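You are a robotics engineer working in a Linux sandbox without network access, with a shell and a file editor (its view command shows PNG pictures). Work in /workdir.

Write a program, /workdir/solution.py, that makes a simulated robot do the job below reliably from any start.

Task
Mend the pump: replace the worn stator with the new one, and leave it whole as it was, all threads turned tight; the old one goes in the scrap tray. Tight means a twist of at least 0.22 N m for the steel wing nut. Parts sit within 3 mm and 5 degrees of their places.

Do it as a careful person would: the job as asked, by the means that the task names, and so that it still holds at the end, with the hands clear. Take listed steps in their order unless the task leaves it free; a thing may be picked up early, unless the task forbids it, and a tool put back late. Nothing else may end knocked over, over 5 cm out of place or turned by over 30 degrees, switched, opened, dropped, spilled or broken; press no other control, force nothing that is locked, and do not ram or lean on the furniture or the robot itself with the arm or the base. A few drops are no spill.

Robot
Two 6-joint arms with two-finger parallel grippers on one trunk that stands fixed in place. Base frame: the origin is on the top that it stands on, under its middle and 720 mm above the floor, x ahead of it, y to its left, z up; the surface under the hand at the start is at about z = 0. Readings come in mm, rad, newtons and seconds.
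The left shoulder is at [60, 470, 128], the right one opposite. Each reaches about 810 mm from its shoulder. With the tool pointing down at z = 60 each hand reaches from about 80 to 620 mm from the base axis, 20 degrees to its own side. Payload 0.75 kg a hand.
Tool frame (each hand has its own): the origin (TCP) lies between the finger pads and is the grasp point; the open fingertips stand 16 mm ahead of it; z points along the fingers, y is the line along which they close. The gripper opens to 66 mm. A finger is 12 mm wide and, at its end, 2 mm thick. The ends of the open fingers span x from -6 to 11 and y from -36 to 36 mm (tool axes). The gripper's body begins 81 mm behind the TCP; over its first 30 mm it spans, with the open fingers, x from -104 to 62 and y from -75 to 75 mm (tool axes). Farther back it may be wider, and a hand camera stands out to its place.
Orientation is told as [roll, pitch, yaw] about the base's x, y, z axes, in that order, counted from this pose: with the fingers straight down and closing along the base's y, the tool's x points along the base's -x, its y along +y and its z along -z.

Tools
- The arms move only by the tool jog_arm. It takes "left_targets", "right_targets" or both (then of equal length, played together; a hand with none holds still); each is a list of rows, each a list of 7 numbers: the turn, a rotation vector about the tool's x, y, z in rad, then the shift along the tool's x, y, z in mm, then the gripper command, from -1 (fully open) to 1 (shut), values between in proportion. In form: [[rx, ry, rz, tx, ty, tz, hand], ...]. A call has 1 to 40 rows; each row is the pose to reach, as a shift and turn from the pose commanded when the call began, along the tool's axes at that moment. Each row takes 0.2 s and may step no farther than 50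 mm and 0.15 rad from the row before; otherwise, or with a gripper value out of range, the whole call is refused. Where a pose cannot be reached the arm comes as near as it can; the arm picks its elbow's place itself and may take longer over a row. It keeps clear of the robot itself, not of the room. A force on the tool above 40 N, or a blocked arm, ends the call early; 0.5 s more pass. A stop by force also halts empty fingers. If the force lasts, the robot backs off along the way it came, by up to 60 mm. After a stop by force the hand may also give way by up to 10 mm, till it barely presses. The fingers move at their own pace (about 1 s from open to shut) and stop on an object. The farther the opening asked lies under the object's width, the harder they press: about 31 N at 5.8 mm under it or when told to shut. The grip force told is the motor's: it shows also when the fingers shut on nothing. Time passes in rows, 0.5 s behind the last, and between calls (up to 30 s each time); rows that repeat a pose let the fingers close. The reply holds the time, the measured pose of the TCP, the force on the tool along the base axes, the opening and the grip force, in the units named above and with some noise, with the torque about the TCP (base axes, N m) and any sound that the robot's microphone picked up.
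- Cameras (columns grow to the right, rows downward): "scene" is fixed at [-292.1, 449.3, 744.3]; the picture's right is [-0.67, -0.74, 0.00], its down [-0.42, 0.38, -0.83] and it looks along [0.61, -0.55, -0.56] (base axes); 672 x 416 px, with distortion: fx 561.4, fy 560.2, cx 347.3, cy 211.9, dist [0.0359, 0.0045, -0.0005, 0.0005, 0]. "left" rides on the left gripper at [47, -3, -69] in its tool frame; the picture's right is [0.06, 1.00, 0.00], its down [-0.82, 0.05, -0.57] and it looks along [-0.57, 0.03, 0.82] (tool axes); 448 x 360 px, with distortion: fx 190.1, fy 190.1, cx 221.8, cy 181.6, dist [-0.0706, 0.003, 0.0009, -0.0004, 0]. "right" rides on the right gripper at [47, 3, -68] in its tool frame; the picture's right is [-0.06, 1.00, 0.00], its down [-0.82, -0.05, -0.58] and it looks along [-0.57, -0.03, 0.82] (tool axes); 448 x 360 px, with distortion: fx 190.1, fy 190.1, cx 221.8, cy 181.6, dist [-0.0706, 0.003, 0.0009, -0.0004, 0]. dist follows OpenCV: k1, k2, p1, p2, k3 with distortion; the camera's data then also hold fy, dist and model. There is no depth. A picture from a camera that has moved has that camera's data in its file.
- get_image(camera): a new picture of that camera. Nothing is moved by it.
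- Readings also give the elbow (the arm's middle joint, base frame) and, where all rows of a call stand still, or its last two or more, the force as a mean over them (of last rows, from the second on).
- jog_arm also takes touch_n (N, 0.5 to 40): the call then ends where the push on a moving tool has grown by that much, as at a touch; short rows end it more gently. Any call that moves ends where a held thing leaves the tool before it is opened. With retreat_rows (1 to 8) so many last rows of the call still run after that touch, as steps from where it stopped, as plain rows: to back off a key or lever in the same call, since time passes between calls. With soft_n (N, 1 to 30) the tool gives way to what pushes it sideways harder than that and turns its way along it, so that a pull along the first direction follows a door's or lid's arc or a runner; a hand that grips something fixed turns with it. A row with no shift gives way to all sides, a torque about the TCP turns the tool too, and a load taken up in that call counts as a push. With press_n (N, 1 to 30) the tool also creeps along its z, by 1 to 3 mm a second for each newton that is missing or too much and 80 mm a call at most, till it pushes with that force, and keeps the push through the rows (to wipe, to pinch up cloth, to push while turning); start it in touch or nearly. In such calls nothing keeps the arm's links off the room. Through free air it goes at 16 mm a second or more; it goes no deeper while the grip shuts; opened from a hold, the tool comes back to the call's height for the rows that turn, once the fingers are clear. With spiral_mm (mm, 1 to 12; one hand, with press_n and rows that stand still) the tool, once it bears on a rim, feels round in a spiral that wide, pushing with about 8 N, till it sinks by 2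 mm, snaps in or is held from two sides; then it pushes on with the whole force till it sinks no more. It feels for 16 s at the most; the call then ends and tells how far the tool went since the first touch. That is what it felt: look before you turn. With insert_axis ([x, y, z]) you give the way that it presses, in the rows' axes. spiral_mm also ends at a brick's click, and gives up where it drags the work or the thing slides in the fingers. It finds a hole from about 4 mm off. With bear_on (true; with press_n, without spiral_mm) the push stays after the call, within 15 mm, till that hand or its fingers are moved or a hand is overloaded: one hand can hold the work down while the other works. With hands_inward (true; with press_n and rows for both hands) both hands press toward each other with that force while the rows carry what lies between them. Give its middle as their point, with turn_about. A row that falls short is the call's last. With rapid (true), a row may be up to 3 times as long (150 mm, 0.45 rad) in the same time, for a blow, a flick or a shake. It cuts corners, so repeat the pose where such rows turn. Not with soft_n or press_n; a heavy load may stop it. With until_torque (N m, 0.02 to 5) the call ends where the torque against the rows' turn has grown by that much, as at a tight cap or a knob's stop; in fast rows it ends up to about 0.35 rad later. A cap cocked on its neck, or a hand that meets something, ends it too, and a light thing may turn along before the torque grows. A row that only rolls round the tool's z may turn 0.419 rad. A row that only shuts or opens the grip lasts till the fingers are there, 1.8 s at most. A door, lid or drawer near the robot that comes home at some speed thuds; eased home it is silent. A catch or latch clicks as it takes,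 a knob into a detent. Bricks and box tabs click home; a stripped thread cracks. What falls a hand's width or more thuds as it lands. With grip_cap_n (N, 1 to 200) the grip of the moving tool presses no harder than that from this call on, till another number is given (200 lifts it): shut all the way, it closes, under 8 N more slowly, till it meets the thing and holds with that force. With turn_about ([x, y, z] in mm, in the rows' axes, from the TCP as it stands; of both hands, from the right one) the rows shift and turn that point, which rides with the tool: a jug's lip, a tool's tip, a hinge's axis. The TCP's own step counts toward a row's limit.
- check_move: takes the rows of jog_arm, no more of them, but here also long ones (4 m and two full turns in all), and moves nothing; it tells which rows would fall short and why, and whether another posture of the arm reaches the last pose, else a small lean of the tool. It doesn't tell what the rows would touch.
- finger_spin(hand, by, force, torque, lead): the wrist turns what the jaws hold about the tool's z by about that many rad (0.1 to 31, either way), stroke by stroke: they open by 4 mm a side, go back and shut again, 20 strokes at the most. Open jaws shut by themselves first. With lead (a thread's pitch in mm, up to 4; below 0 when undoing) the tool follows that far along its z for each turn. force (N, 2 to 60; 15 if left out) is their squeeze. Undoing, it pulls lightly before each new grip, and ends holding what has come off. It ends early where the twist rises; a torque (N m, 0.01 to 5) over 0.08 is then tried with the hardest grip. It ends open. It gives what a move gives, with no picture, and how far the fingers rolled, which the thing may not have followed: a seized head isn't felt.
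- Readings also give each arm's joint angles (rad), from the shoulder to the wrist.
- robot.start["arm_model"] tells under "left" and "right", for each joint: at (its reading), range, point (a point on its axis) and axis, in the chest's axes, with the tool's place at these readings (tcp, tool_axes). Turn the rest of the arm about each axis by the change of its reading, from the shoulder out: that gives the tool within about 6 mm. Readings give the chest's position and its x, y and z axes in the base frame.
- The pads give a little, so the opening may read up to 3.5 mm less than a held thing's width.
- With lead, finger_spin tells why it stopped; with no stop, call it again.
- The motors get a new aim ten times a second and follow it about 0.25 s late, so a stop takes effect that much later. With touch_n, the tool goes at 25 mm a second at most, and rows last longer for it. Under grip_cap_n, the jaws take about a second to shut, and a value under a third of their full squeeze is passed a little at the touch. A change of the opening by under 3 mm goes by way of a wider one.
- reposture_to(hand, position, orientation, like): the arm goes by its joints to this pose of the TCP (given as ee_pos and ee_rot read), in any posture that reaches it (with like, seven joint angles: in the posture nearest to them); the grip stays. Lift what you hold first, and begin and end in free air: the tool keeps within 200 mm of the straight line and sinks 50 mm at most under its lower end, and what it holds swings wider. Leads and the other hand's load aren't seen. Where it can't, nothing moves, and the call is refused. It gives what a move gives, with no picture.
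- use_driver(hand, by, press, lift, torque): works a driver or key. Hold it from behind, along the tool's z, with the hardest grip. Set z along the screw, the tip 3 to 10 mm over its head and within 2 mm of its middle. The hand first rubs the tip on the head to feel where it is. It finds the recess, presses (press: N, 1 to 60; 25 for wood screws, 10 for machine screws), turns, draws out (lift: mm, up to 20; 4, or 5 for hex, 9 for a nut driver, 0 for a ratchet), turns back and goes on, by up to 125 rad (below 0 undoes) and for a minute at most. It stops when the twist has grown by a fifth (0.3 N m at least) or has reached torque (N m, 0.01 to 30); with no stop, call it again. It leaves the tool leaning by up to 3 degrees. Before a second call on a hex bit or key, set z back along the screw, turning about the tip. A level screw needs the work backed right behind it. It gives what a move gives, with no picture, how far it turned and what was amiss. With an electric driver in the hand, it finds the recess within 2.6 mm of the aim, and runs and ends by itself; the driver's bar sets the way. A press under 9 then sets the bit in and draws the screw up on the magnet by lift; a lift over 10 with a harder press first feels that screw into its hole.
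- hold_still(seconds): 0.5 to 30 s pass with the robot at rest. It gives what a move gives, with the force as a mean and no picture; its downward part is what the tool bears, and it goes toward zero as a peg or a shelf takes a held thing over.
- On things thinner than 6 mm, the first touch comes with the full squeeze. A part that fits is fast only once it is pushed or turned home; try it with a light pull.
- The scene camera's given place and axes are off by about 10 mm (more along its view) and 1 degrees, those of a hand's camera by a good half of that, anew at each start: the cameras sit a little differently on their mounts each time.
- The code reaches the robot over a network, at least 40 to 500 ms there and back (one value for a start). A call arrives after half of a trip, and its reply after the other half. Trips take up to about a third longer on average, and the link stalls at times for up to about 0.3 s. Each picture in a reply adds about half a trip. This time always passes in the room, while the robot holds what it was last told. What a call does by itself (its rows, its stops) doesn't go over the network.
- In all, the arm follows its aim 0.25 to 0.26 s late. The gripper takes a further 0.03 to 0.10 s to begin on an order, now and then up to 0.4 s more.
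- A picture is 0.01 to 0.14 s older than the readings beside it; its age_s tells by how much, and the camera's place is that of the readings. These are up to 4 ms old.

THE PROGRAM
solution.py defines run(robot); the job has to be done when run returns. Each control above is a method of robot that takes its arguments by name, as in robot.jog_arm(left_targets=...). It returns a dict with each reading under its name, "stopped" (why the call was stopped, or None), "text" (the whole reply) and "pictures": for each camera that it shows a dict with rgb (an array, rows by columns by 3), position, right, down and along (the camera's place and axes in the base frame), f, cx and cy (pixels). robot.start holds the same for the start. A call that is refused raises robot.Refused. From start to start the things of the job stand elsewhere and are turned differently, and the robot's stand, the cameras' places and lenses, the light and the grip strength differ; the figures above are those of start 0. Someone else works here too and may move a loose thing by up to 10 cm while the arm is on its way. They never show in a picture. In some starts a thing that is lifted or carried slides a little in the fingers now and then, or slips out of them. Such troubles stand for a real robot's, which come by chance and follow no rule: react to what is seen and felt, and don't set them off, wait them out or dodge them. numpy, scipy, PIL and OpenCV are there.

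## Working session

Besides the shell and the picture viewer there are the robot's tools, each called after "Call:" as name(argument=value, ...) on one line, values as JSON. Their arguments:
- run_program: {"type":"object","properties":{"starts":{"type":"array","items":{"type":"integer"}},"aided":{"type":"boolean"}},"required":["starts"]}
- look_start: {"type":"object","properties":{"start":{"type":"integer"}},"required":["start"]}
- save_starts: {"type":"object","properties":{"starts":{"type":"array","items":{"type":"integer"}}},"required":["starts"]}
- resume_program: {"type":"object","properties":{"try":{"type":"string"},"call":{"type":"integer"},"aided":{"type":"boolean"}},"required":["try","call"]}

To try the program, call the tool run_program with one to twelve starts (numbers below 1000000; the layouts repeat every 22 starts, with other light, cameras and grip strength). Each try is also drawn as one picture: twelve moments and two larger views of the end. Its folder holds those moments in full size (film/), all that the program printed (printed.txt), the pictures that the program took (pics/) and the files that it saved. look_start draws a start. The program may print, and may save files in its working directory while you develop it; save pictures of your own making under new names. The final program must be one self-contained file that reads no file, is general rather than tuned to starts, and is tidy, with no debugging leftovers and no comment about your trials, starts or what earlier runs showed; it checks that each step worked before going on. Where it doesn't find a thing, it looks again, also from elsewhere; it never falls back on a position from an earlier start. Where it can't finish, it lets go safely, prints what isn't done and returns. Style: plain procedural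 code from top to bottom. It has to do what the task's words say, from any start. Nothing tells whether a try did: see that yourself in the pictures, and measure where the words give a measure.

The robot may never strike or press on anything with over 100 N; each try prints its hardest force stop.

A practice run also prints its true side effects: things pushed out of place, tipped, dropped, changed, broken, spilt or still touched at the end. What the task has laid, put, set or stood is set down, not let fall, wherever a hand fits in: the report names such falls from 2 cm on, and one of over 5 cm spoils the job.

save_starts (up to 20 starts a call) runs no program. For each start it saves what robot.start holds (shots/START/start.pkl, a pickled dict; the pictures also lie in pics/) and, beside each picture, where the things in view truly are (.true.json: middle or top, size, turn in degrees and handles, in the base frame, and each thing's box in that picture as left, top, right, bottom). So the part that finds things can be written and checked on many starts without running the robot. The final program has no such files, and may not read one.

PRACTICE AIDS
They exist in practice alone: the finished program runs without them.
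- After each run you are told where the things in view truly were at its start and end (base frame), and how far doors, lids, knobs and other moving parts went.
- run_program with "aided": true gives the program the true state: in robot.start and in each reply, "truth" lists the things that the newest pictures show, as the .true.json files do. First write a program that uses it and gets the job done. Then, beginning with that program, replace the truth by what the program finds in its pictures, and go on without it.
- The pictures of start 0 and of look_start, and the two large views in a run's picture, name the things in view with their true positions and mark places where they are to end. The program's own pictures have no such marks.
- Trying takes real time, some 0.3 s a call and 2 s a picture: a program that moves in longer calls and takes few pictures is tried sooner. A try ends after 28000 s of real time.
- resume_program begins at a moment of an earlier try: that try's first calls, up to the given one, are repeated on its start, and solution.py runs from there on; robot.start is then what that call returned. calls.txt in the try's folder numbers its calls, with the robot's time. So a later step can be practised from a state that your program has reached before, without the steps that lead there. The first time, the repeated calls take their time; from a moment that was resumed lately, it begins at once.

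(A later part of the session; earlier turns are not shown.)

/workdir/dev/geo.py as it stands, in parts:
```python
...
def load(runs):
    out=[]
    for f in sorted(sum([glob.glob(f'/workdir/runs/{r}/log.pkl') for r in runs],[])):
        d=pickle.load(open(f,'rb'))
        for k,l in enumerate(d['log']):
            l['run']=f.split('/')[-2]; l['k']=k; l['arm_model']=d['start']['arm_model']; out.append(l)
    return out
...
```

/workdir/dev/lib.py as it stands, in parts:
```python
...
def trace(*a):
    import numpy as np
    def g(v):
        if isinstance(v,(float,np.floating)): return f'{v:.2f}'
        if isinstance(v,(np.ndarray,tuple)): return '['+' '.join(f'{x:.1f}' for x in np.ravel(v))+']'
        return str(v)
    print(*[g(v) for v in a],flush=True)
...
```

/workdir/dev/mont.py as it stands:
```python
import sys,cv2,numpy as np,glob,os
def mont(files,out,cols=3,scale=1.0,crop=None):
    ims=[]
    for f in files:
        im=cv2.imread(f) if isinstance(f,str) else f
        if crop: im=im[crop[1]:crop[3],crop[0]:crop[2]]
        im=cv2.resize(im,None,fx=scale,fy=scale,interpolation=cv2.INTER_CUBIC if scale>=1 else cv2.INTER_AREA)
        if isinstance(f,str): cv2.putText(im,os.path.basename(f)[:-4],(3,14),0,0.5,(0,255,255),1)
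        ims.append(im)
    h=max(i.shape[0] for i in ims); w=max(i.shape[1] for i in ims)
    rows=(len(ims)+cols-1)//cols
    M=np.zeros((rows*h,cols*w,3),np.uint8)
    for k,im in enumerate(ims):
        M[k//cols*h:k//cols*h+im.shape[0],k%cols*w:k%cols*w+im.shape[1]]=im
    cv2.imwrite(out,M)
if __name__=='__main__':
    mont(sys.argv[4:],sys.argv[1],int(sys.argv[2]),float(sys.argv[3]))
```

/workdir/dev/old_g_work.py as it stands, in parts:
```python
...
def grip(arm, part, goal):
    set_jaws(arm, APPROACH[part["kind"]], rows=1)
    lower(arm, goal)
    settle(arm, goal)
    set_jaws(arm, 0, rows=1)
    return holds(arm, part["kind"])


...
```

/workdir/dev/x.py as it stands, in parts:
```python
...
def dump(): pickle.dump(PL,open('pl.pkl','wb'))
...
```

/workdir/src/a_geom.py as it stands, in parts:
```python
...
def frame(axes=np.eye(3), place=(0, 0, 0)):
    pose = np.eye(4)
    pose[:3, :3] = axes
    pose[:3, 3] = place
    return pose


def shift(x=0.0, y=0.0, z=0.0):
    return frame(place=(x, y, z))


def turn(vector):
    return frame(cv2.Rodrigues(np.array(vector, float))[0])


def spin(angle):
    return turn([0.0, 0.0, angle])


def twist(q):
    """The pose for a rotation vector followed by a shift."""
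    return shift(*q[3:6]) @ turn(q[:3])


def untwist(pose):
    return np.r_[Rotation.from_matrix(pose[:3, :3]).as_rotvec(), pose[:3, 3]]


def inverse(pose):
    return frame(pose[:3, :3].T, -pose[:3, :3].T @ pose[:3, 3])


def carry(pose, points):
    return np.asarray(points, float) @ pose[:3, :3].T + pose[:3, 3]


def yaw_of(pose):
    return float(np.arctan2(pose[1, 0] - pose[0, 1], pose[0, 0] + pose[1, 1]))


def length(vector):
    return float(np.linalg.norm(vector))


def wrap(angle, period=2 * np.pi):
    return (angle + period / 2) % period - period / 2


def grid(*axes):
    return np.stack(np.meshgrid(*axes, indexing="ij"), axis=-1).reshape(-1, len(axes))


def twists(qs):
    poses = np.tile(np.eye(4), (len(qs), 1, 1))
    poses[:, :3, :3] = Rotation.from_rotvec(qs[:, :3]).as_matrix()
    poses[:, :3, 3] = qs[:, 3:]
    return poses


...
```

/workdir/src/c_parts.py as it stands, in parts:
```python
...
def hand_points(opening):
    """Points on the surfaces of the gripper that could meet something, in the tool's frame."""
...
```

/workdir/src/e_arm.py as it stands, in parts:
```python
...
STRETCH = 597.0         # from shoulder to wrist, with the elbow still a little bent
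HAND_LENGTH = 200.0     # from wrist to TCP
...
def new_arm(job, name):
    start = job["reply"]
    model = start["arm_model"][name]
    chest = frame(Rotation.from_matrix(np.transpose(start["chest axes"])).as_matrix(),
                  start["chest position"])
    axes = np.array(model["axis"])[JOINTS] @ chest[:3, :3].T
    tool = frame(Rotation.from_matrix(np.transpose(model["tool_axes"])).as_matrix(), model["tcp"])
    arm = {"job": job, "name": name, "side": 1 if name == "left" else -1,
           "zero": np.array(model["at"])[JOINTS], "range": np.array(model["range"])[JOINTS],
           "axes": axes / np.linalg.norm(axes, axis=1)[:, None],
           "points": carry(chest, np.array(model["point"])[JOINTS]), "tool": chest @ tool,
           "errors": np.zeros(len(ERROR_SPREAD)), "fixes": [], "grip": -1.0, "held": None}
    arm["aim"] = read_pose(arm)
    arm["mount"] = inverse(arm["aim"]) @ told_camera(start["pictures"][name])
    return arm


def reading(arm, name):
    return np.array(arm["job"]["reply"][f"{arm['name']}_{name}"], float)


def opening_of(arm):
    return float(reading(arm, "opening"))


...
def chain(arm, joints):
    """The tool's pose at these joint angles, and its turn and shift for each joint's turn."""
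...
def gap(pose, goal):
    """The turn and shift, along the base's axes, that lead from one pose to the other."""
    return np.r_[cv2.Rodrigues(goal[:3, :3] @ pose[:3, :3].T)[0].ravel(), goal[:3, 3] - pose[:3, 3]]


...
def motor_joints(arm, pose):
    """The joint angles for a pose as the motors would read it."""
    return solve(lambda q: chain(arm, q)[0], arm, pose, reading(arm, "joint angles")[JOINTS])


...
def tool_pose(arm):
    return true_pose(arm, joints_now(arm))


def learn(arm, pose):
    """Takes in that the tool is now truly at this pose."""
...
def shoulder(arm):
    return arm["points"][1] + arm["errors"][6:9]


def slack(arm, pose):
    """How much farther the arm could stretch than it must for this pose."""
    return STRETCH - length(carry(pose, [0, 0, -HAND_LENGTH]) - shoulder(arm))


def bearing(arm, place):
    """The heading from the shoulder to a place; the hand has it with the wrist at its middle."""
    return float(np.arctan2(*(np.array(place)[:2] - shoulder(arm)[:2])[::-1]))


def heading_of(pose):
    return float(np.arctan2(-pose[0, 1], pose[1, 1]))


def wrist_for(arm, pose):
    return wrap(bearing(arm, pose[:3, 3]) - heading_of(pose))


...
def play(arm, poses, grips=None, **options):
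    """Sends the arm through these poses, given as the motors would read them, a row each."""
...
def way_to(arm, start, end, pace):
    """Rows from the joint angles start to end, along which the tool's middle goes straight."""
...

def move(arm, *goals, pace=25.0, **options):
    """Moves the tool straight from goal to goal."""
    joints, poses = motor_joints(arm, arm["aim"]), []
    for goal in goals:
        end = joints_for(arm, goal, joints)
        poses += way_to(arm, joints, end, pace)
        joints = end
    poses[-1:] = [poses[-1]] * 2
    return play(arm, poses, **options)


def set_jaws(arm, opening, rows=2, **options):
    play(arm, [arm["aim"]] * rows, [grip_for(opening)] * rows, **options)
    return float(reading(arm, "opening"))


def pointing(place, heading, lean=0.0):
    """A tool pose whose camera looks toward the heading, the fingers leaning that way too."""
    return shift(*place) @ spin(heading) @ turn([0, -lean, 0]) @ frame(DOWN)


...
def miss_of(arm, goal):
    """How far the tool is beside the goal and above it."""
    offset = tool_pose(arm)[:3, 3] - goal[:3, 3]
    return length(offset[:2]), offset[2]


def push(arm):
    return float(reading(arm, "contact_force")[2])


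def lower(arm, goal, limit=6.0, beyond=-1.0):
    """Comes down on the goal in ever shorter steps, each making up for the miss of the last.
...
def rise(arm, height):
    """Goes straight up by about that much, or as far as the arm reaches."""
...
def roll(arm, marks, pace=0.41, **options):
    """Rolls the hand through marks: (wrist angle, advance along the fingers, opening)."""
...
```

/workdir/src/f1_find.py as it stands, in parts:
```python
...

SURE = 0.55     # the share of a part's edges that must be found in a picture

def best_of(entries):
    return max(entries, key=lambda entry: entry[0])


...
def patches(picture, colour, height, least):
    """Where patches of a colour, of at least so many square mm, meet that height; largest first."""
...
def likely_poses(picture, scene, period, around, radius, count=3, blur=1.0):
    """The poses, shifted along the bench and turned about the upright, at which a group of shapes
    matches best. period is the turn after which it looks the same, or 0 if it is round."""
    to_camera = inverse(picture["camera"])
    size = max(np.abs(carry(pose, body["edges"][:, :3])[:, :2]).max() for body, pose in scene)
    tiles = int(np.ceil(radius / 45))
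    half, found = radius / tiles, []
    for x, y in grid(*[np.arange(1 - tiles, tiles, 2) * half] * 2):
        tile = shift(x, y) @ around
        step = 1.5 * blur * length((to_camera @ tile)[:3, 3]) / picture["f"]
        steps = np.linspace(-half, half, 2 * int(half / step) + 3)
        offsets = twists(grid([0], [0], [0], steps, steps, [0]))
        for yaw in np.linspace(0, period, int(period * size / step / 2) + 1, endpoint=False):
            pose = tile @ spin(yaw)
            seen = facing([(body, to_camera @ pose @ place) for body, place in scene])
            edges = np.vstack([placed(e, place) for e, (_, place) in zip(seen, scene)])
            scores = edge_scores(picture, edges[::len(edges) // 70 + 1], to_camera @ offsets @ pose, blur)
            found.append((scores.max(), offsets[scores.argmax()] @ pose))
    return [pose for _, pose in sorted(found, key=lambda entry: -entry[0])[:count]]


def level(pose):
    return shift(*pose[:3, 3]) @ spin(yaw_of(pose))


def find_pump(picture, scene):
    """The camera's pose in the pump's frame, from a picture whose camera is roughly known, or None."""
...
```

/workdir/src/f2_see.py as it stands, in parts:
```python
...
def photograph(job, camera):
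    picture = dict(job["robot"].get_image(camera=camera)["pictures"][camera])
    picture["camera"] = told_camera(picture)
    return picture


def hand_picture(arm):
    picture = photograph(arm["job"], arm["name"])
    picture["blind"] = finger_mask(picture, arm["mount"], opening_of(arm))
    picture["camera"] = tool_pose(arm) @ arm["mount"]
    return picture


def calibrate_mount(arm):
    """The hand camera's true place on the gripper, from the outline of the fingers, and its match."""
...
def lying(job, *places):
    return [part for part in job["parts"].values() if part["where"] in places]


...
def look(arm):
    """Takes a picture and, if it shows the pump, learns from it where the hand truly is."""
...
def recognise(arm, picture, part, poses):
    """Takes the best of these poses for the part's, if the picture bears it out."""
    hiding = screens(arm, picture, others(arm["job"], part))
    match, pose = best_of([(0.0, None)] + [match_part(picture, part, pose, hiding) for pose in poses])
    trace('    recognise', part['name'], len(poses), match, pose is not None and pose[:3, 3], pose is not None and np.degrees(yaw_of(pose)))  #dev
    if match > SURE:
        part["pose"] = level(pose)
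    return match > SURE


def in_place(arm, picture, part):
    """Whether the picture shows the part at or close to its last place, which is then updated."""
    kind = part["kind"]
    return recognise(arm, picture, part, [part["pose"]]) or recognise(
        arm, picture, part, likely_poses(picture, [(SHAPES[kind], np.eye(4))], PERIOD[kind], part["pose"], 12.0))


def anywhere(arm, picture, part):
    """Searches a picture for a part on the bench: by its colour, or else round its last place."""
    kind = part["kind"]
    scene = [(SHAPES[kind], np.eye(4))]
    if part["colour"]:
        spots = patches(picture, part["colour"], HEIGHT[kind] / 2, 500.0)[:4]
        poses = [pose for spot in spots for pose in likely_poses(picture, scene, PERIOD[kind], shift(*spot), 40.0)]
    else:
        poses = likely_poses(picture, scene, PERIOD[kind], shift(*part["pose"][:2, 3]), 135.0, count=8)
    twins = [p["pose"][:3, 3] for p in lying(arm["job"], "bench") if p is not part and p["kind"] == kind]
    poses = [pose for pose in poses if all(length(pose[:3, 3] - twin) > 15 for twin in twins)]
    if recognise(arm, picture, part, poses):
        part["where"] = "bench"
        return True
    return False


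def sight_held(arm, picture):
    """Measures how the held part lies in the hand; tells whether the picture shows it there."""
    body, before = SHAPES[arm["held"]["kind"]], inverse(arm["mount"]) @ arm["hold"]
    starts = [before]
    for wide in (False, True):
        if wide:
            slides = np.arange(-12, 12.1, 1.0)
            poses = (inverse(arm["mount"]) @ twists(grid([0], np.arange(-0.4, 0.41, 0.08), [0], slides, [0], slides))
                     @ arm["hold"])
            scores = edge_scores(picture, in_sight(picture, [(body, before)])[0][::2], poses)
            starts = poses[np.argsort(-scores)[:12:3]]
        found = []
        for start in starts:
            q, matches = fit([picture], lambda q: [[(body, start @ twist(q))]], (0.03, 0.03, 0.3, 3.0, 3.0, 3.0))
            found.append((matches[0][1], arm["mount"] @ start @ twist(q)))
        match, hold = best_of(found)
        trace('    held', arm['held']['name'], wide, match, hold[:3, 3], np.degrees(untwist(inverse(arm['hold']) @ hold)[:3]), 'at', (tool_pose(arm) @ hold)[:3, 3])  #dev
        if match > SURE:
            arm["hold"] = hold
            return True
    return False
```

```bash
cd /workdir; cat > src/g_room.py <<'E'
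# ---------------------------------------------------------------- room to move

SAG = 8.0           # how far below its aim a travelling hand may hang
WRIST_LIMIT = 2.6


def blocks(job, without=None):
    """The rounded blocks that stand on the bench, apart from those of one part."""
    trunk = shift(*np.mean([shoulder(arm)[:2] for arm in job["arms"]], axis=0) - [job["arms"][0]["points"][1, 0], 0])
    things = [("trunk", trunk), ("pump", job["pump"])] + [
        (p["kind"], p["pose"]) for p in lying(job, "pump", "bench", "tray") if p is not without]
    return [(inverse(pose @ shift(y=y)), *sizes) for kind, pose in things for y, *sizes in BULK[kind]]


def room(poses, points, obstacles, sag=0.0):
    """For each pose, the least distance between the points that ride on it and the obstacles."""
    poses = np.array(poses, np.float32)
    least = np.full(len(poses), np.inf)
    for back, half_x, half_y, rounding, top in obstacles:
        local = back.astype(np.float32) @ poses
        x, y, z = (local[:, :3, :3] @ points.T.astype(np.float32) + local[:, :3, 3:]).transpose(1, 0, 2)
        beside = np.hypot(np.maximum(np.abs(x) - half_x, 0), np.maximum(np.abs(y) - half_y, 0)) - rounding
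        above = z - top - sag
        apart = np.hypot(np.maximum(beside, 0), np.maximum(above, 0)) + np.minimum(np.maximum(beside, above), 0)
        least = np.minimum(least, apart.min(axis=1))
    return least


def part_points(kind):
    return SHAPES[kind]["edges"][::3, :3]


def halfway(arm, start, end, t):
    """The pose at the share t of the way, with the wrist kept within its range."""
    sweep = (wrap(bearing(arm, end[:3, 3]) - bearing(arm, start[:3, 3]))
             - wrist_for(arm, end) + wrist_for(arm, start))
    swing = untwist(inverse(spin(sweep) @ start) @ end)[:3]
    return frame((spin(sweep * t) @ start @ turn(swing * t))[:3, :3], start[:3, 3] + t * (end[:3, 3] - start[:3, 3]))


def raised(arm, pose, height):
    """The pose lifted to that height, or as near to it as the arm reaches."""
    wrist = carry(pose, [0, 0, -HAND_LENGTH]) - shoulder(arm)
    headroom = np.sqrt(max(STRETCH ** 2 - length(wrist[:2]) ** 2, 0)) - wrist[2]
    return shift(z=max(min(height - pose[2, 3], headroom), 0)) @ pose


def route_cost(arm, stops, points, obstacles):
    poses, spans = [], []
    for start, end in zip(stops, stops[1:]):
        span = length(end[:3, 3] - start[:3, 3]) + 60 * length(gap(start, end)[:3])
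        count = int(span / 18) + 1
        poses += [halfway(arm, start, end, (k + 0.5) / count) for k in range(count)]
        spans += [span / count] * count
    tight = np.maximum(28 - room(poses, points, obstacles, SAG), 0)
    low = np.maximum(25 - np.array([carry(pose, points)[:, 2].min() for pose in poses]), 0)
    far = np.maximum([-slack(arm, pose) for pose in poses], 0)
    return float(spans @ (1 + (tight / 8) ** 3 + (low / 8) ** 3 + far ** 2))


def travel(arm, goal):
    """Takes the hand, with what it holds, to the goal by a way that keeps clear of things."""
    job = arm["job"]
    for other in job["arms"]:
        if other is not arm and not other["resting"]:
            rest(other)
    points, obstacles = hand_points(opening_of(arm)), blocks(job)
    if arm["held"]:
        points = np.vstack([points, carry(arm["hold"], part_points(arm["held"]["kind"]))])
    for _ in range(3):
        start = tool_pose(arm)
        routes = [[start, goal]]
        for height in range(60, 301, 40):
            first, last = raised(arm, start, height), raised(arm, goal, height)
            routes.append([start, first, last, goal])
            for place in carry(job["pump"], grid([-125, 125], [-110, 0, 110], [0])):
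                middle = frame(halfway(arm, first, last, 0.5)[:3, :3], place)
                routes.append([start, first, raised(arm, middle, height), last, goal])
        stops = min(routes, key=lambda stops: route_cost(arm, stops, points, obstacles))
        trace('    travel', arm['name'], *[s[:3, 3] for s in stops], 'head', np.degrees(heading_of(goal)), 'room', min(room([halfway(arm, a, b, t) for a, b in zip(stops, stops[1:]) for t in np.linspace(0, 1, 20)], points, obstacles)))  #dev
        arm["resting"] = False
        stopped = move(arm, *[shift(z=5) @ b for a, b in zip(stops, stops[1:]) if length(gap(a, b)) > 0.01])
        check_hold(arm)
        if not stopped:
            return
        rise(arm, 25)
    raise Unfinished(f"the {arm['name']} arm's way is blocked")


def resting_pose(arm):
    return pointing(arm["points"][1] + [170, -170 * arm["side"], 170], -1.2 * arm["side"])


def rest(arm):
    """Takes the hand out of the other's way, to above its own side of the bench."""
    arm["resting"] = True
    others_resting = [(other, other["resting"]) for other in arm["job"]["arms"]]
    for other, _ in others_resting:
        other["resting"] = True
    travel(arm, resting_pose(arm))
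    for other, was in others_resting:
        other["resting"] = was


def ease(arm, poses, opening, rise, without=None):
    """How well these tool poses suit: room round the fingers, reach to spare when raised by rise,
    and a wrist near its middle."""
    wrists = np.abs([wrist_for(arm, pose) for pose in poses])
    spare = np.array([slack(arm, shift(z=rise) @ pose) for pose in poses])
    return (np.minimum(room(poses, hand_points(opening), blocks(arm["job"], without)), 22)
            - 1.5 * wrists - 100 * (wrists > WRIST_LIMIT) + 3 * np.minimum(spare, 0) + 0.2 * np.minimum(spare, 25))


def parking_place(arm):
    """A place near the pump where the held part can be set down and taken up again."""
    job, kind = arm["job"], arm["held"]["kind"]
    spots = twists(grid([0], [0], [0], np.arange(-180, 181, 12), np.arange(-240, 241, 12), [0]))
    obstacles, found = blocks(job), []
    for yaw in np.arange(12) * np.pi / 6:
        places = job["pump"] @ spots @ spin(yaw)
        reach = np.array([slack(arm, shift(z=70) @ place @ inverse(arm["hold"])) for place in places])
        places = places[(reach > 0) & (reach < 280)]
        free = room(places, part_points(kind)[::3], obstacles)
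        scores = np.minimum(free, 45) - 0.12 * np.linalg.norm(places[:, :2, 3] - job["pump"][:2, 3], axis=1)
        chosen = np.argsort(-scores)[:120]
        scores = scores[chosen] + ease(arm, places[chosen] @ inverse(arm["hold"]), APPROACH[kind], 70)
        found += [(score, place) for score, place, k in zip(scores, places[chosen], chosen) if free[k] > 12]
    if not found:
        raise Unfinished(f"there is no room to set the {arm['held']['name']} down")
    return best_of(found)[1]
E
cat > src/h_handle.py <<'E'
# ---------------------------------------------------------------- picking and placing

# How far above a part's underside the fingertips take it, and the opening before and at the grip.
GRIP_HEIGHT = {"nut": 3.5, "ring": 5.5, "stator": 54.0, "flange": 24.0}
APPROACH = {"nut": 32.0, "ring": 66.0, "stator": 66.0, "flange": 52.0}
WIDTH = {"nut": 14.3, "ring": 50.8, "stator": 51.0, "flange": 31.2}


class Unfinished(Exception):
    """The job cannot go on."""


class Lost(Exception):
    """A part has left the hand."""


def holds(arm, kind):
    return abs(opening_of(arm) - WIDTH[kind]) < 3.5


def check_hold(arm):
    if arm["held"] and not holds(arm, arm["held"]["kind"]):
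        raise Lost()


def take(arm, part):
    arm["held"], arm["hold"] = part, inverse(tool_pose(arm)) @ part["pose"]
    part["where"] = "hand"


def let_go(arm, where):
    part, arm["held"] = arm["held"], None
    part["pose"], part["where"] = level(tool_pose(arm) @ arm["hold"]), where
    set_jaws(arm, APPROACH[part["kind"]], rows=1)


def seat_of(job, part):
    return job["pump"] @ shift(0, part["rod"], SEAT[part["kind"]])


def grasp_pose(part, heading, lean=0.0):
    ahead = 0.0 if part["kind"] == "nut" else FINGERTIP[0]
    place = carry(part["pose"], [0, 0, GRIP_HEIGHT[part["kind"]]])
    return pointing(place, heading, lean) @ shift(-ahead, 0, -FINGERTIP[2])


def clear_by(part):
    """How far the hand rises from its grip until the fingertips are well above the part."""
    top = HEIGHT[part["kind"]] if part["where"] != "pump" else max(
        HEIGHT[part["kind"]], ROD_TOP - part["pose"][2, 3])
    return top - GRIP_HEIGHT[part["kind"]] + 22


def grasp_heading(arm, part, lean):
    """The best heading to take a part by: a nut along its wings, the flange across its length."""
    kind = part["kind"]
    turns = {"nut": [-0.5, 0.5], "flange": np.arange(12) / 6}.get(kind, np.arange(24) / 12)
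    headings = yaw_of(part["pose"]) + np.pi * np.array(turns)
    scores = ease(arm, [grasp_pose(part, h, lean) for h in headings], APPROACH[kind], clear_by(part), part)
    if kind == "flange":
        scores -= 12 * np.abs(np.sin(np.pi * turns))
    return headings[scores.argmax()]


def view_pose(arm, place, aside=0.0, height=250.0):
    """A pose from which the hand's camera sees this place of the bench, ahead of the fingers."""
    heading = bearing(arm, place) + aside
    for back in range(20, 400, 10):
        pose = pointing([place[0] - back * np.cos(heading), place[1] - back * np.sin(heading), height], heading)
        if slack(arm, pose) > 5:
            break
    return pose


def nearest_arm(job, place):
    return min(job["arms"], key=lambda arm: length(shoulder(arm)[:2] - place[:2]))


def hunt(job, part):
    """Looks for a part round its last place, from ever other sides, and then all over the bench."""
    places = [job["pump"][:3, 3] + [x, y, 0] for y in (200, 330, -200, -330) for x in (-70, 70)]
    views = [(place, 0.0) for place in places]
    if part["pose"] is not None:
        views = [(part["pose"][:3, 3], aside) for aside in (0.0, 1.2, -1.2)] + views
    for place, aside in views:
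        arm = nearest_arm(job, place)
        travel(arm, view_pose(arm, place, aside))
        if anywhere(arm, look(arm), part):
            return
    raise Unfinished(f"the {part['name']} is not to be found")


def reach_for(arm, part, lean=0.0):
    """Brings the open fingers round a part and shuts them; tells whether they hold it."""
    kind, expected = part["kind"], part["pose"][:3, 3]
    heading = grasp_heading(arm, part, lean)
    set_jaws(arm, APPROACH[kind], rows=1)
    travel(arm, shift(z=clear_by(part) + 6) @ grasp_pose(part, heading, lean))
    for height in (clear_by(part) - 14, 0.0):
        picture, yaw = look(arm), yaw_of(part["pose"])
        if not in_place(arm, picture, part):
            if not anywhere(arm, picture, part):
                hunt(arm["job"], part)
            return False
        heading += wrap(yaw_of(part["pose"]) - yaw, np.pi) if PERIOD[kind] else 0.0
        if length(part["pose"][:3, 3] - expected) > 25:
            return False
        left = lower(arm, shift(z=height) @ grasp_pose(part, heading, lean))
    trace('    at grip', miss_of(arm, grasp_pose(part, heading, lean)), truth_of(arm, part))  #dev
    if -3.5 < left < 3.5 and miss_of(arm, grasp_pose(part, heading, lean))[0] < 3.5:
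        set_jaws(arm, 0, rows=1)
        if holds(arm, kind):
            return True
        set_jaws(arm, APPROACH[kind], rows=1)
    rise(arm, clear_by(part))
    return False


def lift_out(arm, height):
    """Raises the held part until its underside is at that height, and measures its hold."""
    rise(arm, height - (tool_pose(arm) @ arm["hold"])[2, 3])
    check_hold(arm)
    if not sight_held(arm, look(arm)):
        raise Unfinished(f"the {arm['held']['name']} is not seen in the hand")


def pick(arm, part, lean=0.0):
    for _ in range(6):
        if reach_for(arm, part, lean):
            height = ENTRY[part["kind"]] + 16 if part["where"] == "pump" else 30.0
            take(arm, part)
            return lift_out(arm, height)
    raise Unfinished(f"the {part['name']} could not be gripped")


def carrying(arm, place):
    """The tool's pose with the held part at this place."""
    return place @ inverse(arm["hold"])


def best_turn(arm, place, rise):
    """The place, turned as suits the hand best as far as the held part's shape allows."""
    kind = arm["held"]["kind"]
    turns = np.arange(0, 2 * np.pi - 0.01, PERIOD[kind] or np.pi / 12)
    scores = ease(arm, [carrying(arm, place @ spin(t)) for t in turns], APPROACH[kind], rise)
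    scores[0] += 10 if PERIOD[kind] else 0
    return place @ spin(turns[scores.argmax()])


def check_grip(arm):
    """Takes new bearings and measures the hold again, as a part may slide in the fingers."""
    picture = look(arm)
    check_hold(arm)
    if not sight_held(arm, picture):
        raise Unfinished(f"the {arm['held']['name']} is not seen in the hand")
    return picture


def set_down(arm, place, where):
    """Stands the held part at this place, which it is above, and takes the hand off it."""
    part = arm["held"]
    left = lower(arm, carrying(arm, place), beyond=12.0)
    check_hold(arm)
    trace('    set down', left, truth_of(arm, part))  #dev
    if abs(left) > 7:
        rise(arm, 30)
        return False
    let_go(arm, where)
    rise(arm, clear_by(part))
    return True


def park(arm):
    """Sets the held part down on a free spot of the bench."""
    part = arm["held"]
    for _ in range(3):
        place = parking_place(arm)
        travel(arm, shift(z=40) @ carrying(arm, place))
        check_grip(arm)
        if set_down(arm, place, "bench"):
            if not in_place(arm, look(arm), part):
                hunt(arm["job"], part)
            return
    raise Unfinished(f"the {part['name']} could not be set down")


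def scrap(arm, tray):
    """Stands the held stator in the middle of the tray."""
    part = arm["held"]
    for _ in range(5):
        expected = tray["pose"][:3, 3]
        place = best_turn(arm, tray["pose"] @ shift(z=4), 80)
        travel(arm, shift(z=80) @ carrying(arm, place))
        picture = check_grip(arm)
        if not in_place(arm, picture, tray) and not anywhere(arm, picture, tray):
            hunt(arm["job"], tray)
        elif length(tray["pose"][:3, 3] - expected) < 12 and set_down(arm, place, "tray"):
            if not in_place(arm, look(arm), part):
                raise Unfinished(f"the {part['name']} is not seen in the tray")
            return
    raise Unfinished(f"the {part['name']} could not be put in the tray")


# Where to try next, from the aim, when a part has come down on the rim of the rotor or a rod.
FEELING = [(0, 0), (0, 0), (1.5, 0), (-1.5, 0), (0, 1.5), (0, -1.5), (2, 2), (-2, -2), (2, -2), (-2, 2)]


def enter(arm, place, depth, limit):
    """Feeds the held part onto the rotor or the rods above the place, down to the height depth.
    Tells whether it got more than 2 mm past their ends."""
    entry = ENTRY[arm["held"]["kind"]]

    def at(height, aside=(0, 0)):
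        return carrying(arm, shift(*aside, height - place[2, 3]) @ place)

    travel(arm, at(entry + 32))
    for aside in FEELING:
        check_grip(arm)
        lower(arm, at(entry + 12, aside))
        check_grip(arm)
        left = lower(arm, at(depth, aside), limit, beyond=4.0)
        check_hold(arm)
        trace('    enter', aside, depth + left, miss_of(arm, at(depth)), truth_of(arm, arm['held']))  #dev
        if depth + left < entry - 2:
            return True
        rise(arm, entry + 28 - depth - left)
    return False


def fit_on(arm):
    """Puts the held part in its place on the pump."""
    job, part = arm["job"], arm["held"]
    seat = seat_of(job, part)
    place = best_turn(arm, seat, ENTRY[part["kind"]] + 32 - seat[2, 3])
    if not enter(arm, place, seat[2, 3], 7.0):
        raise Unfinished(f"the {part['name']} does not go on")
    for limit in (7.0, 12.0, 18.0):
        if miss_of(arm, carrying(arm, place))[1] > 2.0:
            lower(arm, carrying(arm, place), limit, beyond=3.0)
    check_hold(arm)
    let_go(arm, "pump")
    part["pose"] = seat @ spin(yaw_of(inverse(seat) @ part["pose"]))
    rise(arm, clear_by(part))
    if not seated(arm, look(arm), part):
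        raise Unfinished(f"the {part['name']} does not sit in its place")


def seated(arm, picture, part):
    if not recognise(arm, picture, part, [part["pose"]]):
        return False
    offset = inverse(seat_of(arm["job"], part)) @ part["pose"]
    trace('    seated', offset[:3, 3], truth_of(arm, part))  #dev
    return length(offset[:3, 3]) < 3.0
E
cat > src/i_nuts.py <<'E'
# ---------------------------------------------------------------- the wing nuts
# The fingers hold a nut by its hub, with the wings between them, and turn it by half turns.

PITCH = 1.25
STROKE_OPENING = 46.0       # wide enough to pass the wings, narrow enough to pass the spigot
THREAD_END = 147.5          # the height of a nut's underside where it leaves the thread


def fingertip_height(arm):
    return tool_pose(arm)[2, 3] - FINGERTIP[2]


def regrip(arm, end, start, height):
    """Opens, rolls back from end to start and shuts on the hub of a nut at that height."""
    sink = 0.6 * np.clip(fingertip_height(arm) - GRIP_HEIGHT["nut"] - height, -3, 3)
    return [(end, 0, STROKE_OPENING)] + [(start, sink, STROKE_OPENING)] * 3 + [(start, sink, 0)], sink


def held_fast(arm):
    """Pulls lightly at the gripped nut; tells whether the thread holds it."""
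    start, aim = fingertip_height(arm), arm["aim"]
    for pull in range(4, 41, 3):
        play(arm, [shift(z=pull) @ aim] * 2)
        trace('      tug', pull, fingertip_height(arm) - start, push(arm), opening_of(arm))  #dev
        if push(arm) < arm["free_push"] - 8:
            play(arm, [shift(z=pull - 8) @ aim] * 2)
            return True
        if fingertip_height(arm) > start + 4.5:
            break
    return False


def unscrew(arm, nut):
    """Undoes a nut and lifts it off its rod."""
    for _ in range(4):
        if not reach_for(arm, nut):
            continue
        arm["free_push"] = 0.0
        height, end = nut["pose"][2, 3], max(wrist(arm) - 2.0, -2.9)
        roll(arm, [(end, 0, 0)])
        for _ in range(18):
            trace('    stroke', height, fingertip_height(arm), opening_of(arm), reading(arm, 'contact_force'), reading(arm, 'wrist_torque')[2] * 10, truth_of(arm, nut))  #dev
            if not holds(arm, "nut") or (height > THREAD_END - 1.5 and not held_fast(arm)):
                break
            marks, sink = regrip(arm, end, end + np.pi, height)
            roll(arm, marks + [(end, sink - PITCH / 2, 0)])
            height += PITCH / 2
        nut["pose"] = shift(*seat_of(arm["job"], nut)[:2, 3], THREAD_END) @ spin(heading_of(tool_pose(arm)) + np.pi / 2)
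        take(arm, nut)
        arm["hold"][:3, 3] = [0, 0, FINGERTIP[2] + GRIP_HEIGHT["nut"]]
        return lift_out(arm, ROD_TOP + 20)
    raise Unfinished(f"the {nut['name']} could not be undone")


def start_thread(arm):
    """Sets the held nut on its rod and turns it until the thread holds it."""
    job, nut = arm["job"], arm["held"]
    rod = seat_of(job, nut)
    for _ in range(4):
        heading = bearing(arm, rod[:3, 3]) + 0.9
        place = shift(*rod[:3, 3]) @ spin(yaw_of(pointing([0, 0, 0], heading) @ arm["hold"]))
        if not enter(arm, place, THREAD_END, 7.0):
            break
        roll(arm, [(2.7, 0.7, 0)], pace=0.3)
        if held_fast(arm):
            nut["where"], arm["held"] = "turning", None
            return
        rise(arm, 20)
    raise Unfinished(f"the {nut['name']} does not take the thread")
E
python3 - <<'E'
s=open('/workdir/src/e_arm.py').read()
s=s.replace('''        poses += way_to(arm, joints, end, pace)
        joints = end
    poses[-1:] = [poses[-1]] * 2
    return play(arm, poses, **options)''','''        poses += way_to(arm, joints, end, 25.0) + [chain(arm, end)[0]]
        joints = end
    return play(arm, poses) if poses else None''').replace("def move(arm, *goals, pace=25.0, **options):","def move(arm, *goals):")
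s=s.replace('"grip": -1.0, "held": None}','"grip": -1.0, "held": None,\n           "resting": False}')
open('/workdir/src/e_arm.py','w').write(s)
s=open('/workdir/src/f1_find.py').read()
s=s.replace("np.linspace(0, period, int(period * size / step / 2) + 1, endpoint=False)","wrap(np.linspace(0, period, int(period * size / step / 2) + 1, endpoint=False), np.pi)").replace("SURE = 0.55","SURE = 0.58")
open('/workdir/src/f1_find.py','w').write(s)
s=open('/workdir/src/f2_see.py').read()
a=s.index('def anywhere'); b=s.index('def sight_held')
s=s[:a]+'''def anywhere(arm, picture, part):
    """Searches a picture for a part on the bench: by its colour, or else round its last place."""
    kind = part["kind"]
    scene, blur = [(SHAPES[kind], np.eye(4))], 2.0 if kind in ("flange", "tray") else 1.0
    if part["colour"]:
        areas = [(spot, 40.0, 2) for spot in patches(picture, part["colour"], HEIGHT[kind] / 2, 500.0)[:4]]
    else:
        areas = [(part["pose"][:2, 3], 135.0, 12)]
    poses = [pose for spot, radius, count in areas
             for pose in likely_poses(picture, scene, PERIOD[kind], shift(*spot), radius, count, blur)]
    taken = blocks(arm["job"], part)
    if recognise(arm, picture, part, [pose for pose in poses if room([pose], np.zeros((1, 3)), taken)[0] > 0]):
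        part["where"] = "bench"
        return True
    return False


'''+s[b:]
open('/workdir/src/f2_see.py','w').write(s)
E
```

```text
(no output)
```

```bash
cd /workdir; python3 - <<'E'
s=open('src/g_room.py').read()
s=s.replace('''def travel(arm, goal):
    """Takes the hand, with what it holds, to the goal by a way that keeps clear of things."""
    job = arm["job"]
    for other in job["arms"]:
        if other is not arm and not other["resting"]:
            rest(other)
    points''','''def steer(arm, goal):
    """Takes the hand, with what it holds, to the goal by a way that keeps clear of things."""
    job = arm["job"]
    points''').replace('''        arm["resting"] = False
''','')
a=s.index('def resting_pose'); b=s.index('def ease')
s=s[:a]+'''def resting_pose(arm):
    return pointing(arm["points"][1] + [170, -170 * arm["side"], 170], -1.2 * arm["side"])


def travel(arm, goal):
    """Steers a hand to the goal, after the other has made way."""
    other, arm["job"]["working"] = arm["job"]["working"], arm
    if other is not None and other is not arm:
        steer(other, resting_pose(other))
    steer(arm, goal)


'''+s[b:]
s=s.replace('''    trunk = shift(*np.mean([shoulder(arm)[:2] for arm in job["arms"]], axis=0) - [job["arms"][0]["points"][1, 0], 0])''','''    trunk = shift(*np.mean([arm["errors"][6:8] for arm in job["arms"]], axis=0))''')
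open('src/g_room.py','w').write(s)
s=open('src/e_arm.py').read()
s=s.replace(',\n           "resting": False}','}')
open('src/e_arm.py','w').write(s)
s=open('src/f2_see.py').read()
s=s.replace('''        if match > SURE:
            arm["hold"] = hold
''','''        if match > SURE:
            if arm["held"]["kind"] == "nut" and hold[2, 2] < -0.99:
                hold = frame(DOWN @ spin(yaw_of(frame(DOWN) @ hold))[:3, :3], hold[:3, 3])
            arm["hold"] = hold
''')
open('src/f2_see.py','w').write(s)
E
cat >> src/i_nuts.py <<'E'


def tighten(arm, nut):
    height, end = THREAD_END - 0.6, 2.7
    start = end - np.pi
    for stroke in range(16):
        marks, sink = regrip(arm, end, start, height)
        roll(arm, marks)
        if stroke < 9:
            stopped = roll(arm, [(end, PITCH / 2, 0)], until_torque=0.25)
            trace('    tstroke', height, fingertip_height(arm), opening_of(arm), reading(arm, 'contact_force'), reading(arm, 'wrist_torque')[2] * 10, stopped, truth_of(arm, nut))  #dev
            if stopped:
                trace(arm['job']['reply']['text'])
                break
        else:
            for angle in np.linspace(start, end, 33)[1:]:
                roll(arm, [(angle, PITCH / 64, 0)])
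                twist_now = reading(arm, 'wrist_torque')[2]
                trace('    tstep', stroke, angle, 'J7 %.3f' % reading(arm, 'joint angles')[6], fingertip_height(arm), opening_of(arm), reading(arm, 'contact_force'), twist_now, truth_of(arm, nut))  #dev
                if abs(twist_now) > 0.45:
                    break
            if abs(twist_now) > 0.45:
                break
        height -= PITCH / 2
    roll(arm, [(wrist(arm) - 0.08, 0, 0), (wrist(arm) - 0.08, 0, 32)])
    nut["where"], nut["pose"] = "pump", seat_of(arm["job"], nut) @ spin(heading_of(tool_pose(arm)) + np.pi / 2)
    rise(arm, clear_by(nut))
    in_place(arm, look(arm), nut)
E
cat > src/j_job.py <<'E'
# ---------------------------------------------------------------- the job

def new_part(name, kind, colour=None, where=None, rod=0.0):
    return {"name": name, "kind": kind, "colour": colour, "where": where, "rod": rod, "pose": None}


def locate_pump(job):
    """Finds the pump with all cameras, moving the hands to other views if none shows it."""
    scene = [(SHAPES["pump"], np.eye(4))] + [
        (SHAPES[p["kind"]], shift(0, p["rod"], SEAT[p["kind"]])) for p in lying(job, "pump")]
    for offset in ([0, 0], [-60, -90], [80, -90], [0, 120]):
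        for arm in job["arms"]:
            move(arm, shift(offset[0], offset[1] * arm["side"], 20) @ resting_pose(arm))
        pictures = [hand_picture(arm) for arm in job["arms"]] + [photograph(job, "scene")]
        cameras = [find_pump(picture, scene) for picture in pictures]
        found = [k for k, camera in enumerate(cameras) if camera is not None]
        if found:
            break
    else:
        raise Unfinished("the pump is not to be found")
    yaws = [yaw_of(pictures[k]["camera"] @ inverse(cameras[k])) for k in found]
    yaw = np.average(yaws, weights=np.array([1, 1, 20])[found])
    places = [pictures[k]["camera"][:3, 3] - carry(spin(yaw), cameras[k][:3, 3]) for k in found]
    job["pump"] = shift(*np.average(places, axis=0, weights=np.array([3, 3, 1])[found])[:2]) @ spin(yaw)
    trace('pump', found, job['pump'][:3, 3], np.degrees(yaw))  #dev
    for part in lying(job, "pump"):
        part["pose"] = seat_of(job, part)
    for arm, camera in zip(job["arms"], cameras):
        if camera is not None:
            learn(arm, job["pump"] @ camera @ inverse(arm["mount"]))
        move(arm, resting_pose(arm))


def survey(job):
    """Calibrates the hands' cameras and the arms, and finds the things of the job."""
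    for arm in job["arms"]:
        found = [calibrate_mount(arm)]
        if found[0][0] < 0.8:
            move(arm, shift(z=20) @ resting_pose(arm) @ spin(-0.7 * arm["side"]))
            found.append(calibrate_mount(arm))
        match, arm["mount"] = best_of(found)
        trace('mount', arm['name'], *[m for m, _ in found], arm['mount'][:3, 3])  #dev
        if match < 0.6:
            raise Unfinished(f"the {arm['name']} camera does not see its fingers")
    locate_pump(job)
    loose = [job["parts"]["new"], job["parts"]["tray"]]
    for arm in job["arms"]:
        pump = job["pump"][:3, 3]
        for aside, back in ((0.0, 190), (0.9, 150), (-0.9, 150), (0.0, 110)):
            heading = bearing(arm, pump) + aside
            place = pump - back * np.array([np.cos(heading), np.sin(heading), 0])
            travel(arm, raised(arm, pointing(place + [0, 0, 150], heading), 265))
            picture = look(arm)
            for part in loose:
                if part["pose"] is None:
                    anywhere(arm, picture, part)
        if len(arm["fixes"]) < 3:
            raise Unfinished(f"the {arm['name']} hand does not see the pump")
    for part in loose:
        if part["pose"] is None:
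            hunt(job, part)


def lean_for(arm, part):
    """How far the hand must lean to hold a stator over the rotor."""
    above = dict(part, pose=arm["job"]["pump"] @ shift(z=ROTOR_TOP + 34))
    heading = bearing(arm, above["pose"][:3, 3])
    for lean in (0.0, 0.1, 0.16, 0.22, 0.28):
        if slack(arm, grasp_pose(above, heading + 0.3, lean)) > 4:
            break
    return lean


def steps_of(job):
    parts = job["parts"]
    tray_arm = nearest_arm(job, parts["tray"]["pose"][:3, 3])
    new_arm_ = nearest_arm(job, parts["new"]["pose"][:3, 3])
    nut_arm = lambda n: nearest_arm(job, seat_of(job, parts[n])[:3, 3])
    steps = []
    for n in ("left nut", "right nut"):
        steps += [lambda n=n: unscrew(nut_arm(n), parts[n]), lambda n=n: park(nut_arm(n))]
    for n in ("flange", "ring"):
        steps += [lambda n=n: pick(tray_arm, parts[n]), lambda: park(tray_arm)]
    steps += [lambda: pick(tray_arm, parts["worn"], lean_for(tray_arm, parts["worn"])), lambda: scrap(tray_arm, parts["tray"])]
    steps += [lambda: pick(new_arm_, parts["new"], lean_for(new_arm_, parts["new"])), lambda: fit_on(new_arm_)]
    for n in ("ring", "flange"):
        steps += [lambda n=n: pick(tray_arm, parts[n]), lambda: fit_on(tray_arm)]
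    for n in ("right nut", "left nut"):
        steps += [lambda n=n: pick(nut_arm(n), parts[n]), lambda n=n: start_thread(nut_arm(n)), lambda n=n: tighten(nut_arm(n), parts[n])]
    steps += [lambda: steer(job["working"], resting_pose(job["working"]))]
    return steps


def new_job(robot):
    job = {"robot": robot, "reply": robot.start, "working": None}
    job["arms"] = [new_arm(job, "left"), new_arm(job, "right")]
    job["parts"] = {"worn": new_part("worn stator", "stator", None, "pump"),
                    "ring": new_part("seal ring", "ring", "red", "pump"),
                    "flange": new_part("outlet flange", "flange", None, "pump"),
                    "left nut": new_part("left wing nut", "nut", None, "pump", ROD_Y),
                    "right nut": new_part("right wing nut", "nut", None, "pump", -ROD_Y),
                    "new": new_part("new stator", "stator", "yellow"),
                    "tray": new_part("scrap tray", "tray", "blue")}
    return job
E
cat > dev/x2.py <<'E'
import os
os.environ['OMP_NUM_THREADS']='1'; os.environ['OPENBLAS_NUM_THREADS']='1'
exec(open('/workdir/dev/lib.py').read())
PL=[]
def keep_picture(arm,picture):
    PL.append(dict(t=arm['job']['reply']['time_s'],hand=arm['name'],camera=picture['camera'],mount=arm['mount'],opening=opening_of(arm),hold=arm['hold'] if arm['held'] else None,held=arm['held'] and arm['held']['name'],
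       pump=arm['job']['pump'],parts={k:dict(p) for k,p in arm['job']['parts'].items()},pic={k:v for k,v in picture.items() if k in('rgb','f','fy','cx','cy','dist','camera','blind')}))
def truth_of(arm,part):
    tr=[t for t in arm['job']['reply'].get('truth') or [] if part['name'].split()[-1] in t['name'] and 'centre' in t and (part['kind']!='stator' or t['name']==part['name'])]
    if not tr: return ''
    t=min(tr,key=lambda t:length(np.array(t['centre'])-tool_pose(arm)[:3,3]))
    return f"T{[int(v) for v in t['centre'][:2]]} foot {t['foot_top_z'][0]:.0f} yaw {t['yaw']:.0f} tilt {t['tilt']}"
def save(job,name):
    r=job.pop('robot'); rp=job['reply']; job['reply']={k:v for k,v in rp.items() if k!='pictures'}
    pickle.dump(job,open(name,'wb')); job['robot']=r; job['reply']=rp
def drive(robot,resume=None,last=99):
    try:
        if robot.start.get('time_s',1)==0 and 'arm_model' in robot.start and resume is None:
            job=new_job(robot); survey(job); first=0
        else:
            job=pickle.load(open(resume[0],'rb')); job['robot']=robot; first=resume[1]
            if 'left_ee_pos' in robot.start: job['reply']=robot.start
        for k,step in enumerate(steps_of(job)):
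            if k<first: continue
            if k>last: break
            save(job,f'state_{k}.pkl'); trace('STEP',k,'time',job['reply']['time_s'])
            step()
        trace('DONE',job['reply']['time_s'])
    except Exception as e:
        import traceback; traceback.print_exc(file=sys.stdout)
    pickle.dump(PL,open('pl.pkl','wb'))
E
cat > solution.py <<'E'
exec(open('/workdir/dev/x2.py').read())
def run(robot):
    drive(robot)
E
cat > dev/mock.py <<'E'
# kinematic stand-in for checking the planner and the code paths (no pictures, no contacts)
import os; os.environ['OPENBLAS_NUM_THREADS']='1'
exec(open('/workdir/dev/x2.py').read())
import time
class Robot:
    class Refused(Exception): pass
    def __init__(s,start): s.start=start; s.r={k:v for k,v in start.items() if k!='pictures'}; s.r['stopped']=None; s.r['text']=''; s.calls=0
    def jog_arm(s,left_targets=None,right_targets=None,**o):
        rows=left_targets or right_targets; arm=s.job['arms'][0 if left_targets else 1]; n=arm['name']; s.calls+=1
        prev=np.zeros(6); assert len(rows)<=40
        for r in rows:
            d=untwist(inverse(twist(prev))@twist(np.array(r[:6]))); pure=abs(r[0])+abs(r[1])<1e-9
            assert length(d[3:])<=50 and length(d[:3])<=(0.419 if pure else 0.15),(d,)
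            prev=np.array(r[:6])
            q=motor_joints(arm,arm['aim']@twist(prev)); T=chain(arm,q)[0]
            s.r[n+'_joint angles']=[q[0],q[1],0,*q[2:]]; s.job['reply']=s.r
            miss=length(gap(T,arm['aim']@twist(prev))[3:])
            if miss>2 or abs(q[5])>2.97 or q[2]<0.2: print('!! reach',n,miss,q)
        s.r[n+'_ee_pos']=T[:3,3]; s.r[n+'_ee_rot']=Rotation.from_matrix(T[:3,:3]@DOWN.T).as_euler('xyz')
        s.r[n+'_opening']=max(33*(1-rows[-1][6]),s.width); s.r['time_s']+=0.2*len(rows)+0.8
        s.r[n+'_contact_force']=[0,0,0]; s.r[n+'_wrist_torque']=[0,0,0.5]
        return s.r
def run_mock(s):
    global look,in_place,sight_held,recognise,reach_for,lower,held_fast
    d=pickle.load(open(f'/workdir/shots/{s}/start.pkl','rb')); R=Robot(d); job=new_job(R); R.job=job; R.width=0
    tr={e['name']:e for c in('scene','left','right') for e in json.load(open(f'/workdir/shots/{s}/pics/000_{c}.true.json'))['things']}
    job['pump']=shift(*tr['worn stator']['centre'][:2])
    for p in lying(job,'pump'): p['pose']=seat_of(job,p)
    job['parts']['new'].update(pose=shift(*tr['new stator']['centre'][:2]),where='bench')
    job['parts']['tray'].update(pose=shift(*tr['scrap tray']['top'][:2])@spin(np.radians(tr['scrap tray']['yaw'])),where='bench')
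    for a in job['arms']: move(a,resting_pose(a))
    print('=== start',s,'pump',job['pump'][:2,3],'new',job['parts']['new']['pose'][:2,3],'tray',job['parts']['tray']['pose'][:2,3])
    global CUR; CUR=R
    for k,step in enumerate(steps_of(job)):
        t=time.time(); trace('STEP',k,job['reply']['time_s']); step(); trace('   cpu',time.time()-t)
    print('total',job['reply']['time_s'],R.calls)
_reach=reach_for; _lower=lower
look=lambda arm:None
in_place=lambda *a:True; sight_held=lambda *a:True; recognise=lambda *a:True
def reach_for(arm,part,lean=0.0):
    CUR.width=WIDTH[part['kind']]; ok=_reach(arm,part,lean)
    trace('  GRIP',part['name'],arm['name'],part['pose'][:3,3],'head',np.degrees(heading_of(tool_pose(arm))),'lean',lean,'wrist',wrist(arm),'room',room([tool_pose(arm)],hand_points(APPROACH[part['kind']]),blocks(arm['job'],part))[0],'slack',slack(arm,tool_pose(arm)))
    return ok
def lower(arm,goal,limit=6,beyond=-1): return _lower(arm,goal)
held_fast=lambda arm:arm['held'] is not None
_trace=trace
def trace(*a):
    if not str(a[0]).startswith(('      ','    stroke','    tst','    at','    seated','    enter','    set')): _trace(*a)
for s in sys.argv[1:]: run_mock(int(s))
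E
mkdir -p /tmp/mk; cd /tmp/mk; time python3 /workdir/dev/mock.py 2
```

```text
Traceback (most recent call last):
  File "/workdir/dev/mock.py", line 49, in <module>
    for s in sys.argv[1:]: run_mock(int(s))
                           ~~~~~~~~^^^^^^^^
  File "/workdir/dev/mock.py", line 30, in run_mock
    job['parts']['tray'].update(pose=shift(*tr['scrap tray']['top'][:2])@spin(np.radians(tr['scrap tray']['yaw'])),where='bench')
                                            ~~~~~~~~~~~~~~~~^^^^^^^
KeyError: 'top'

real	0m2.416s
user	0m1.124s
sys	0m0.277s
```

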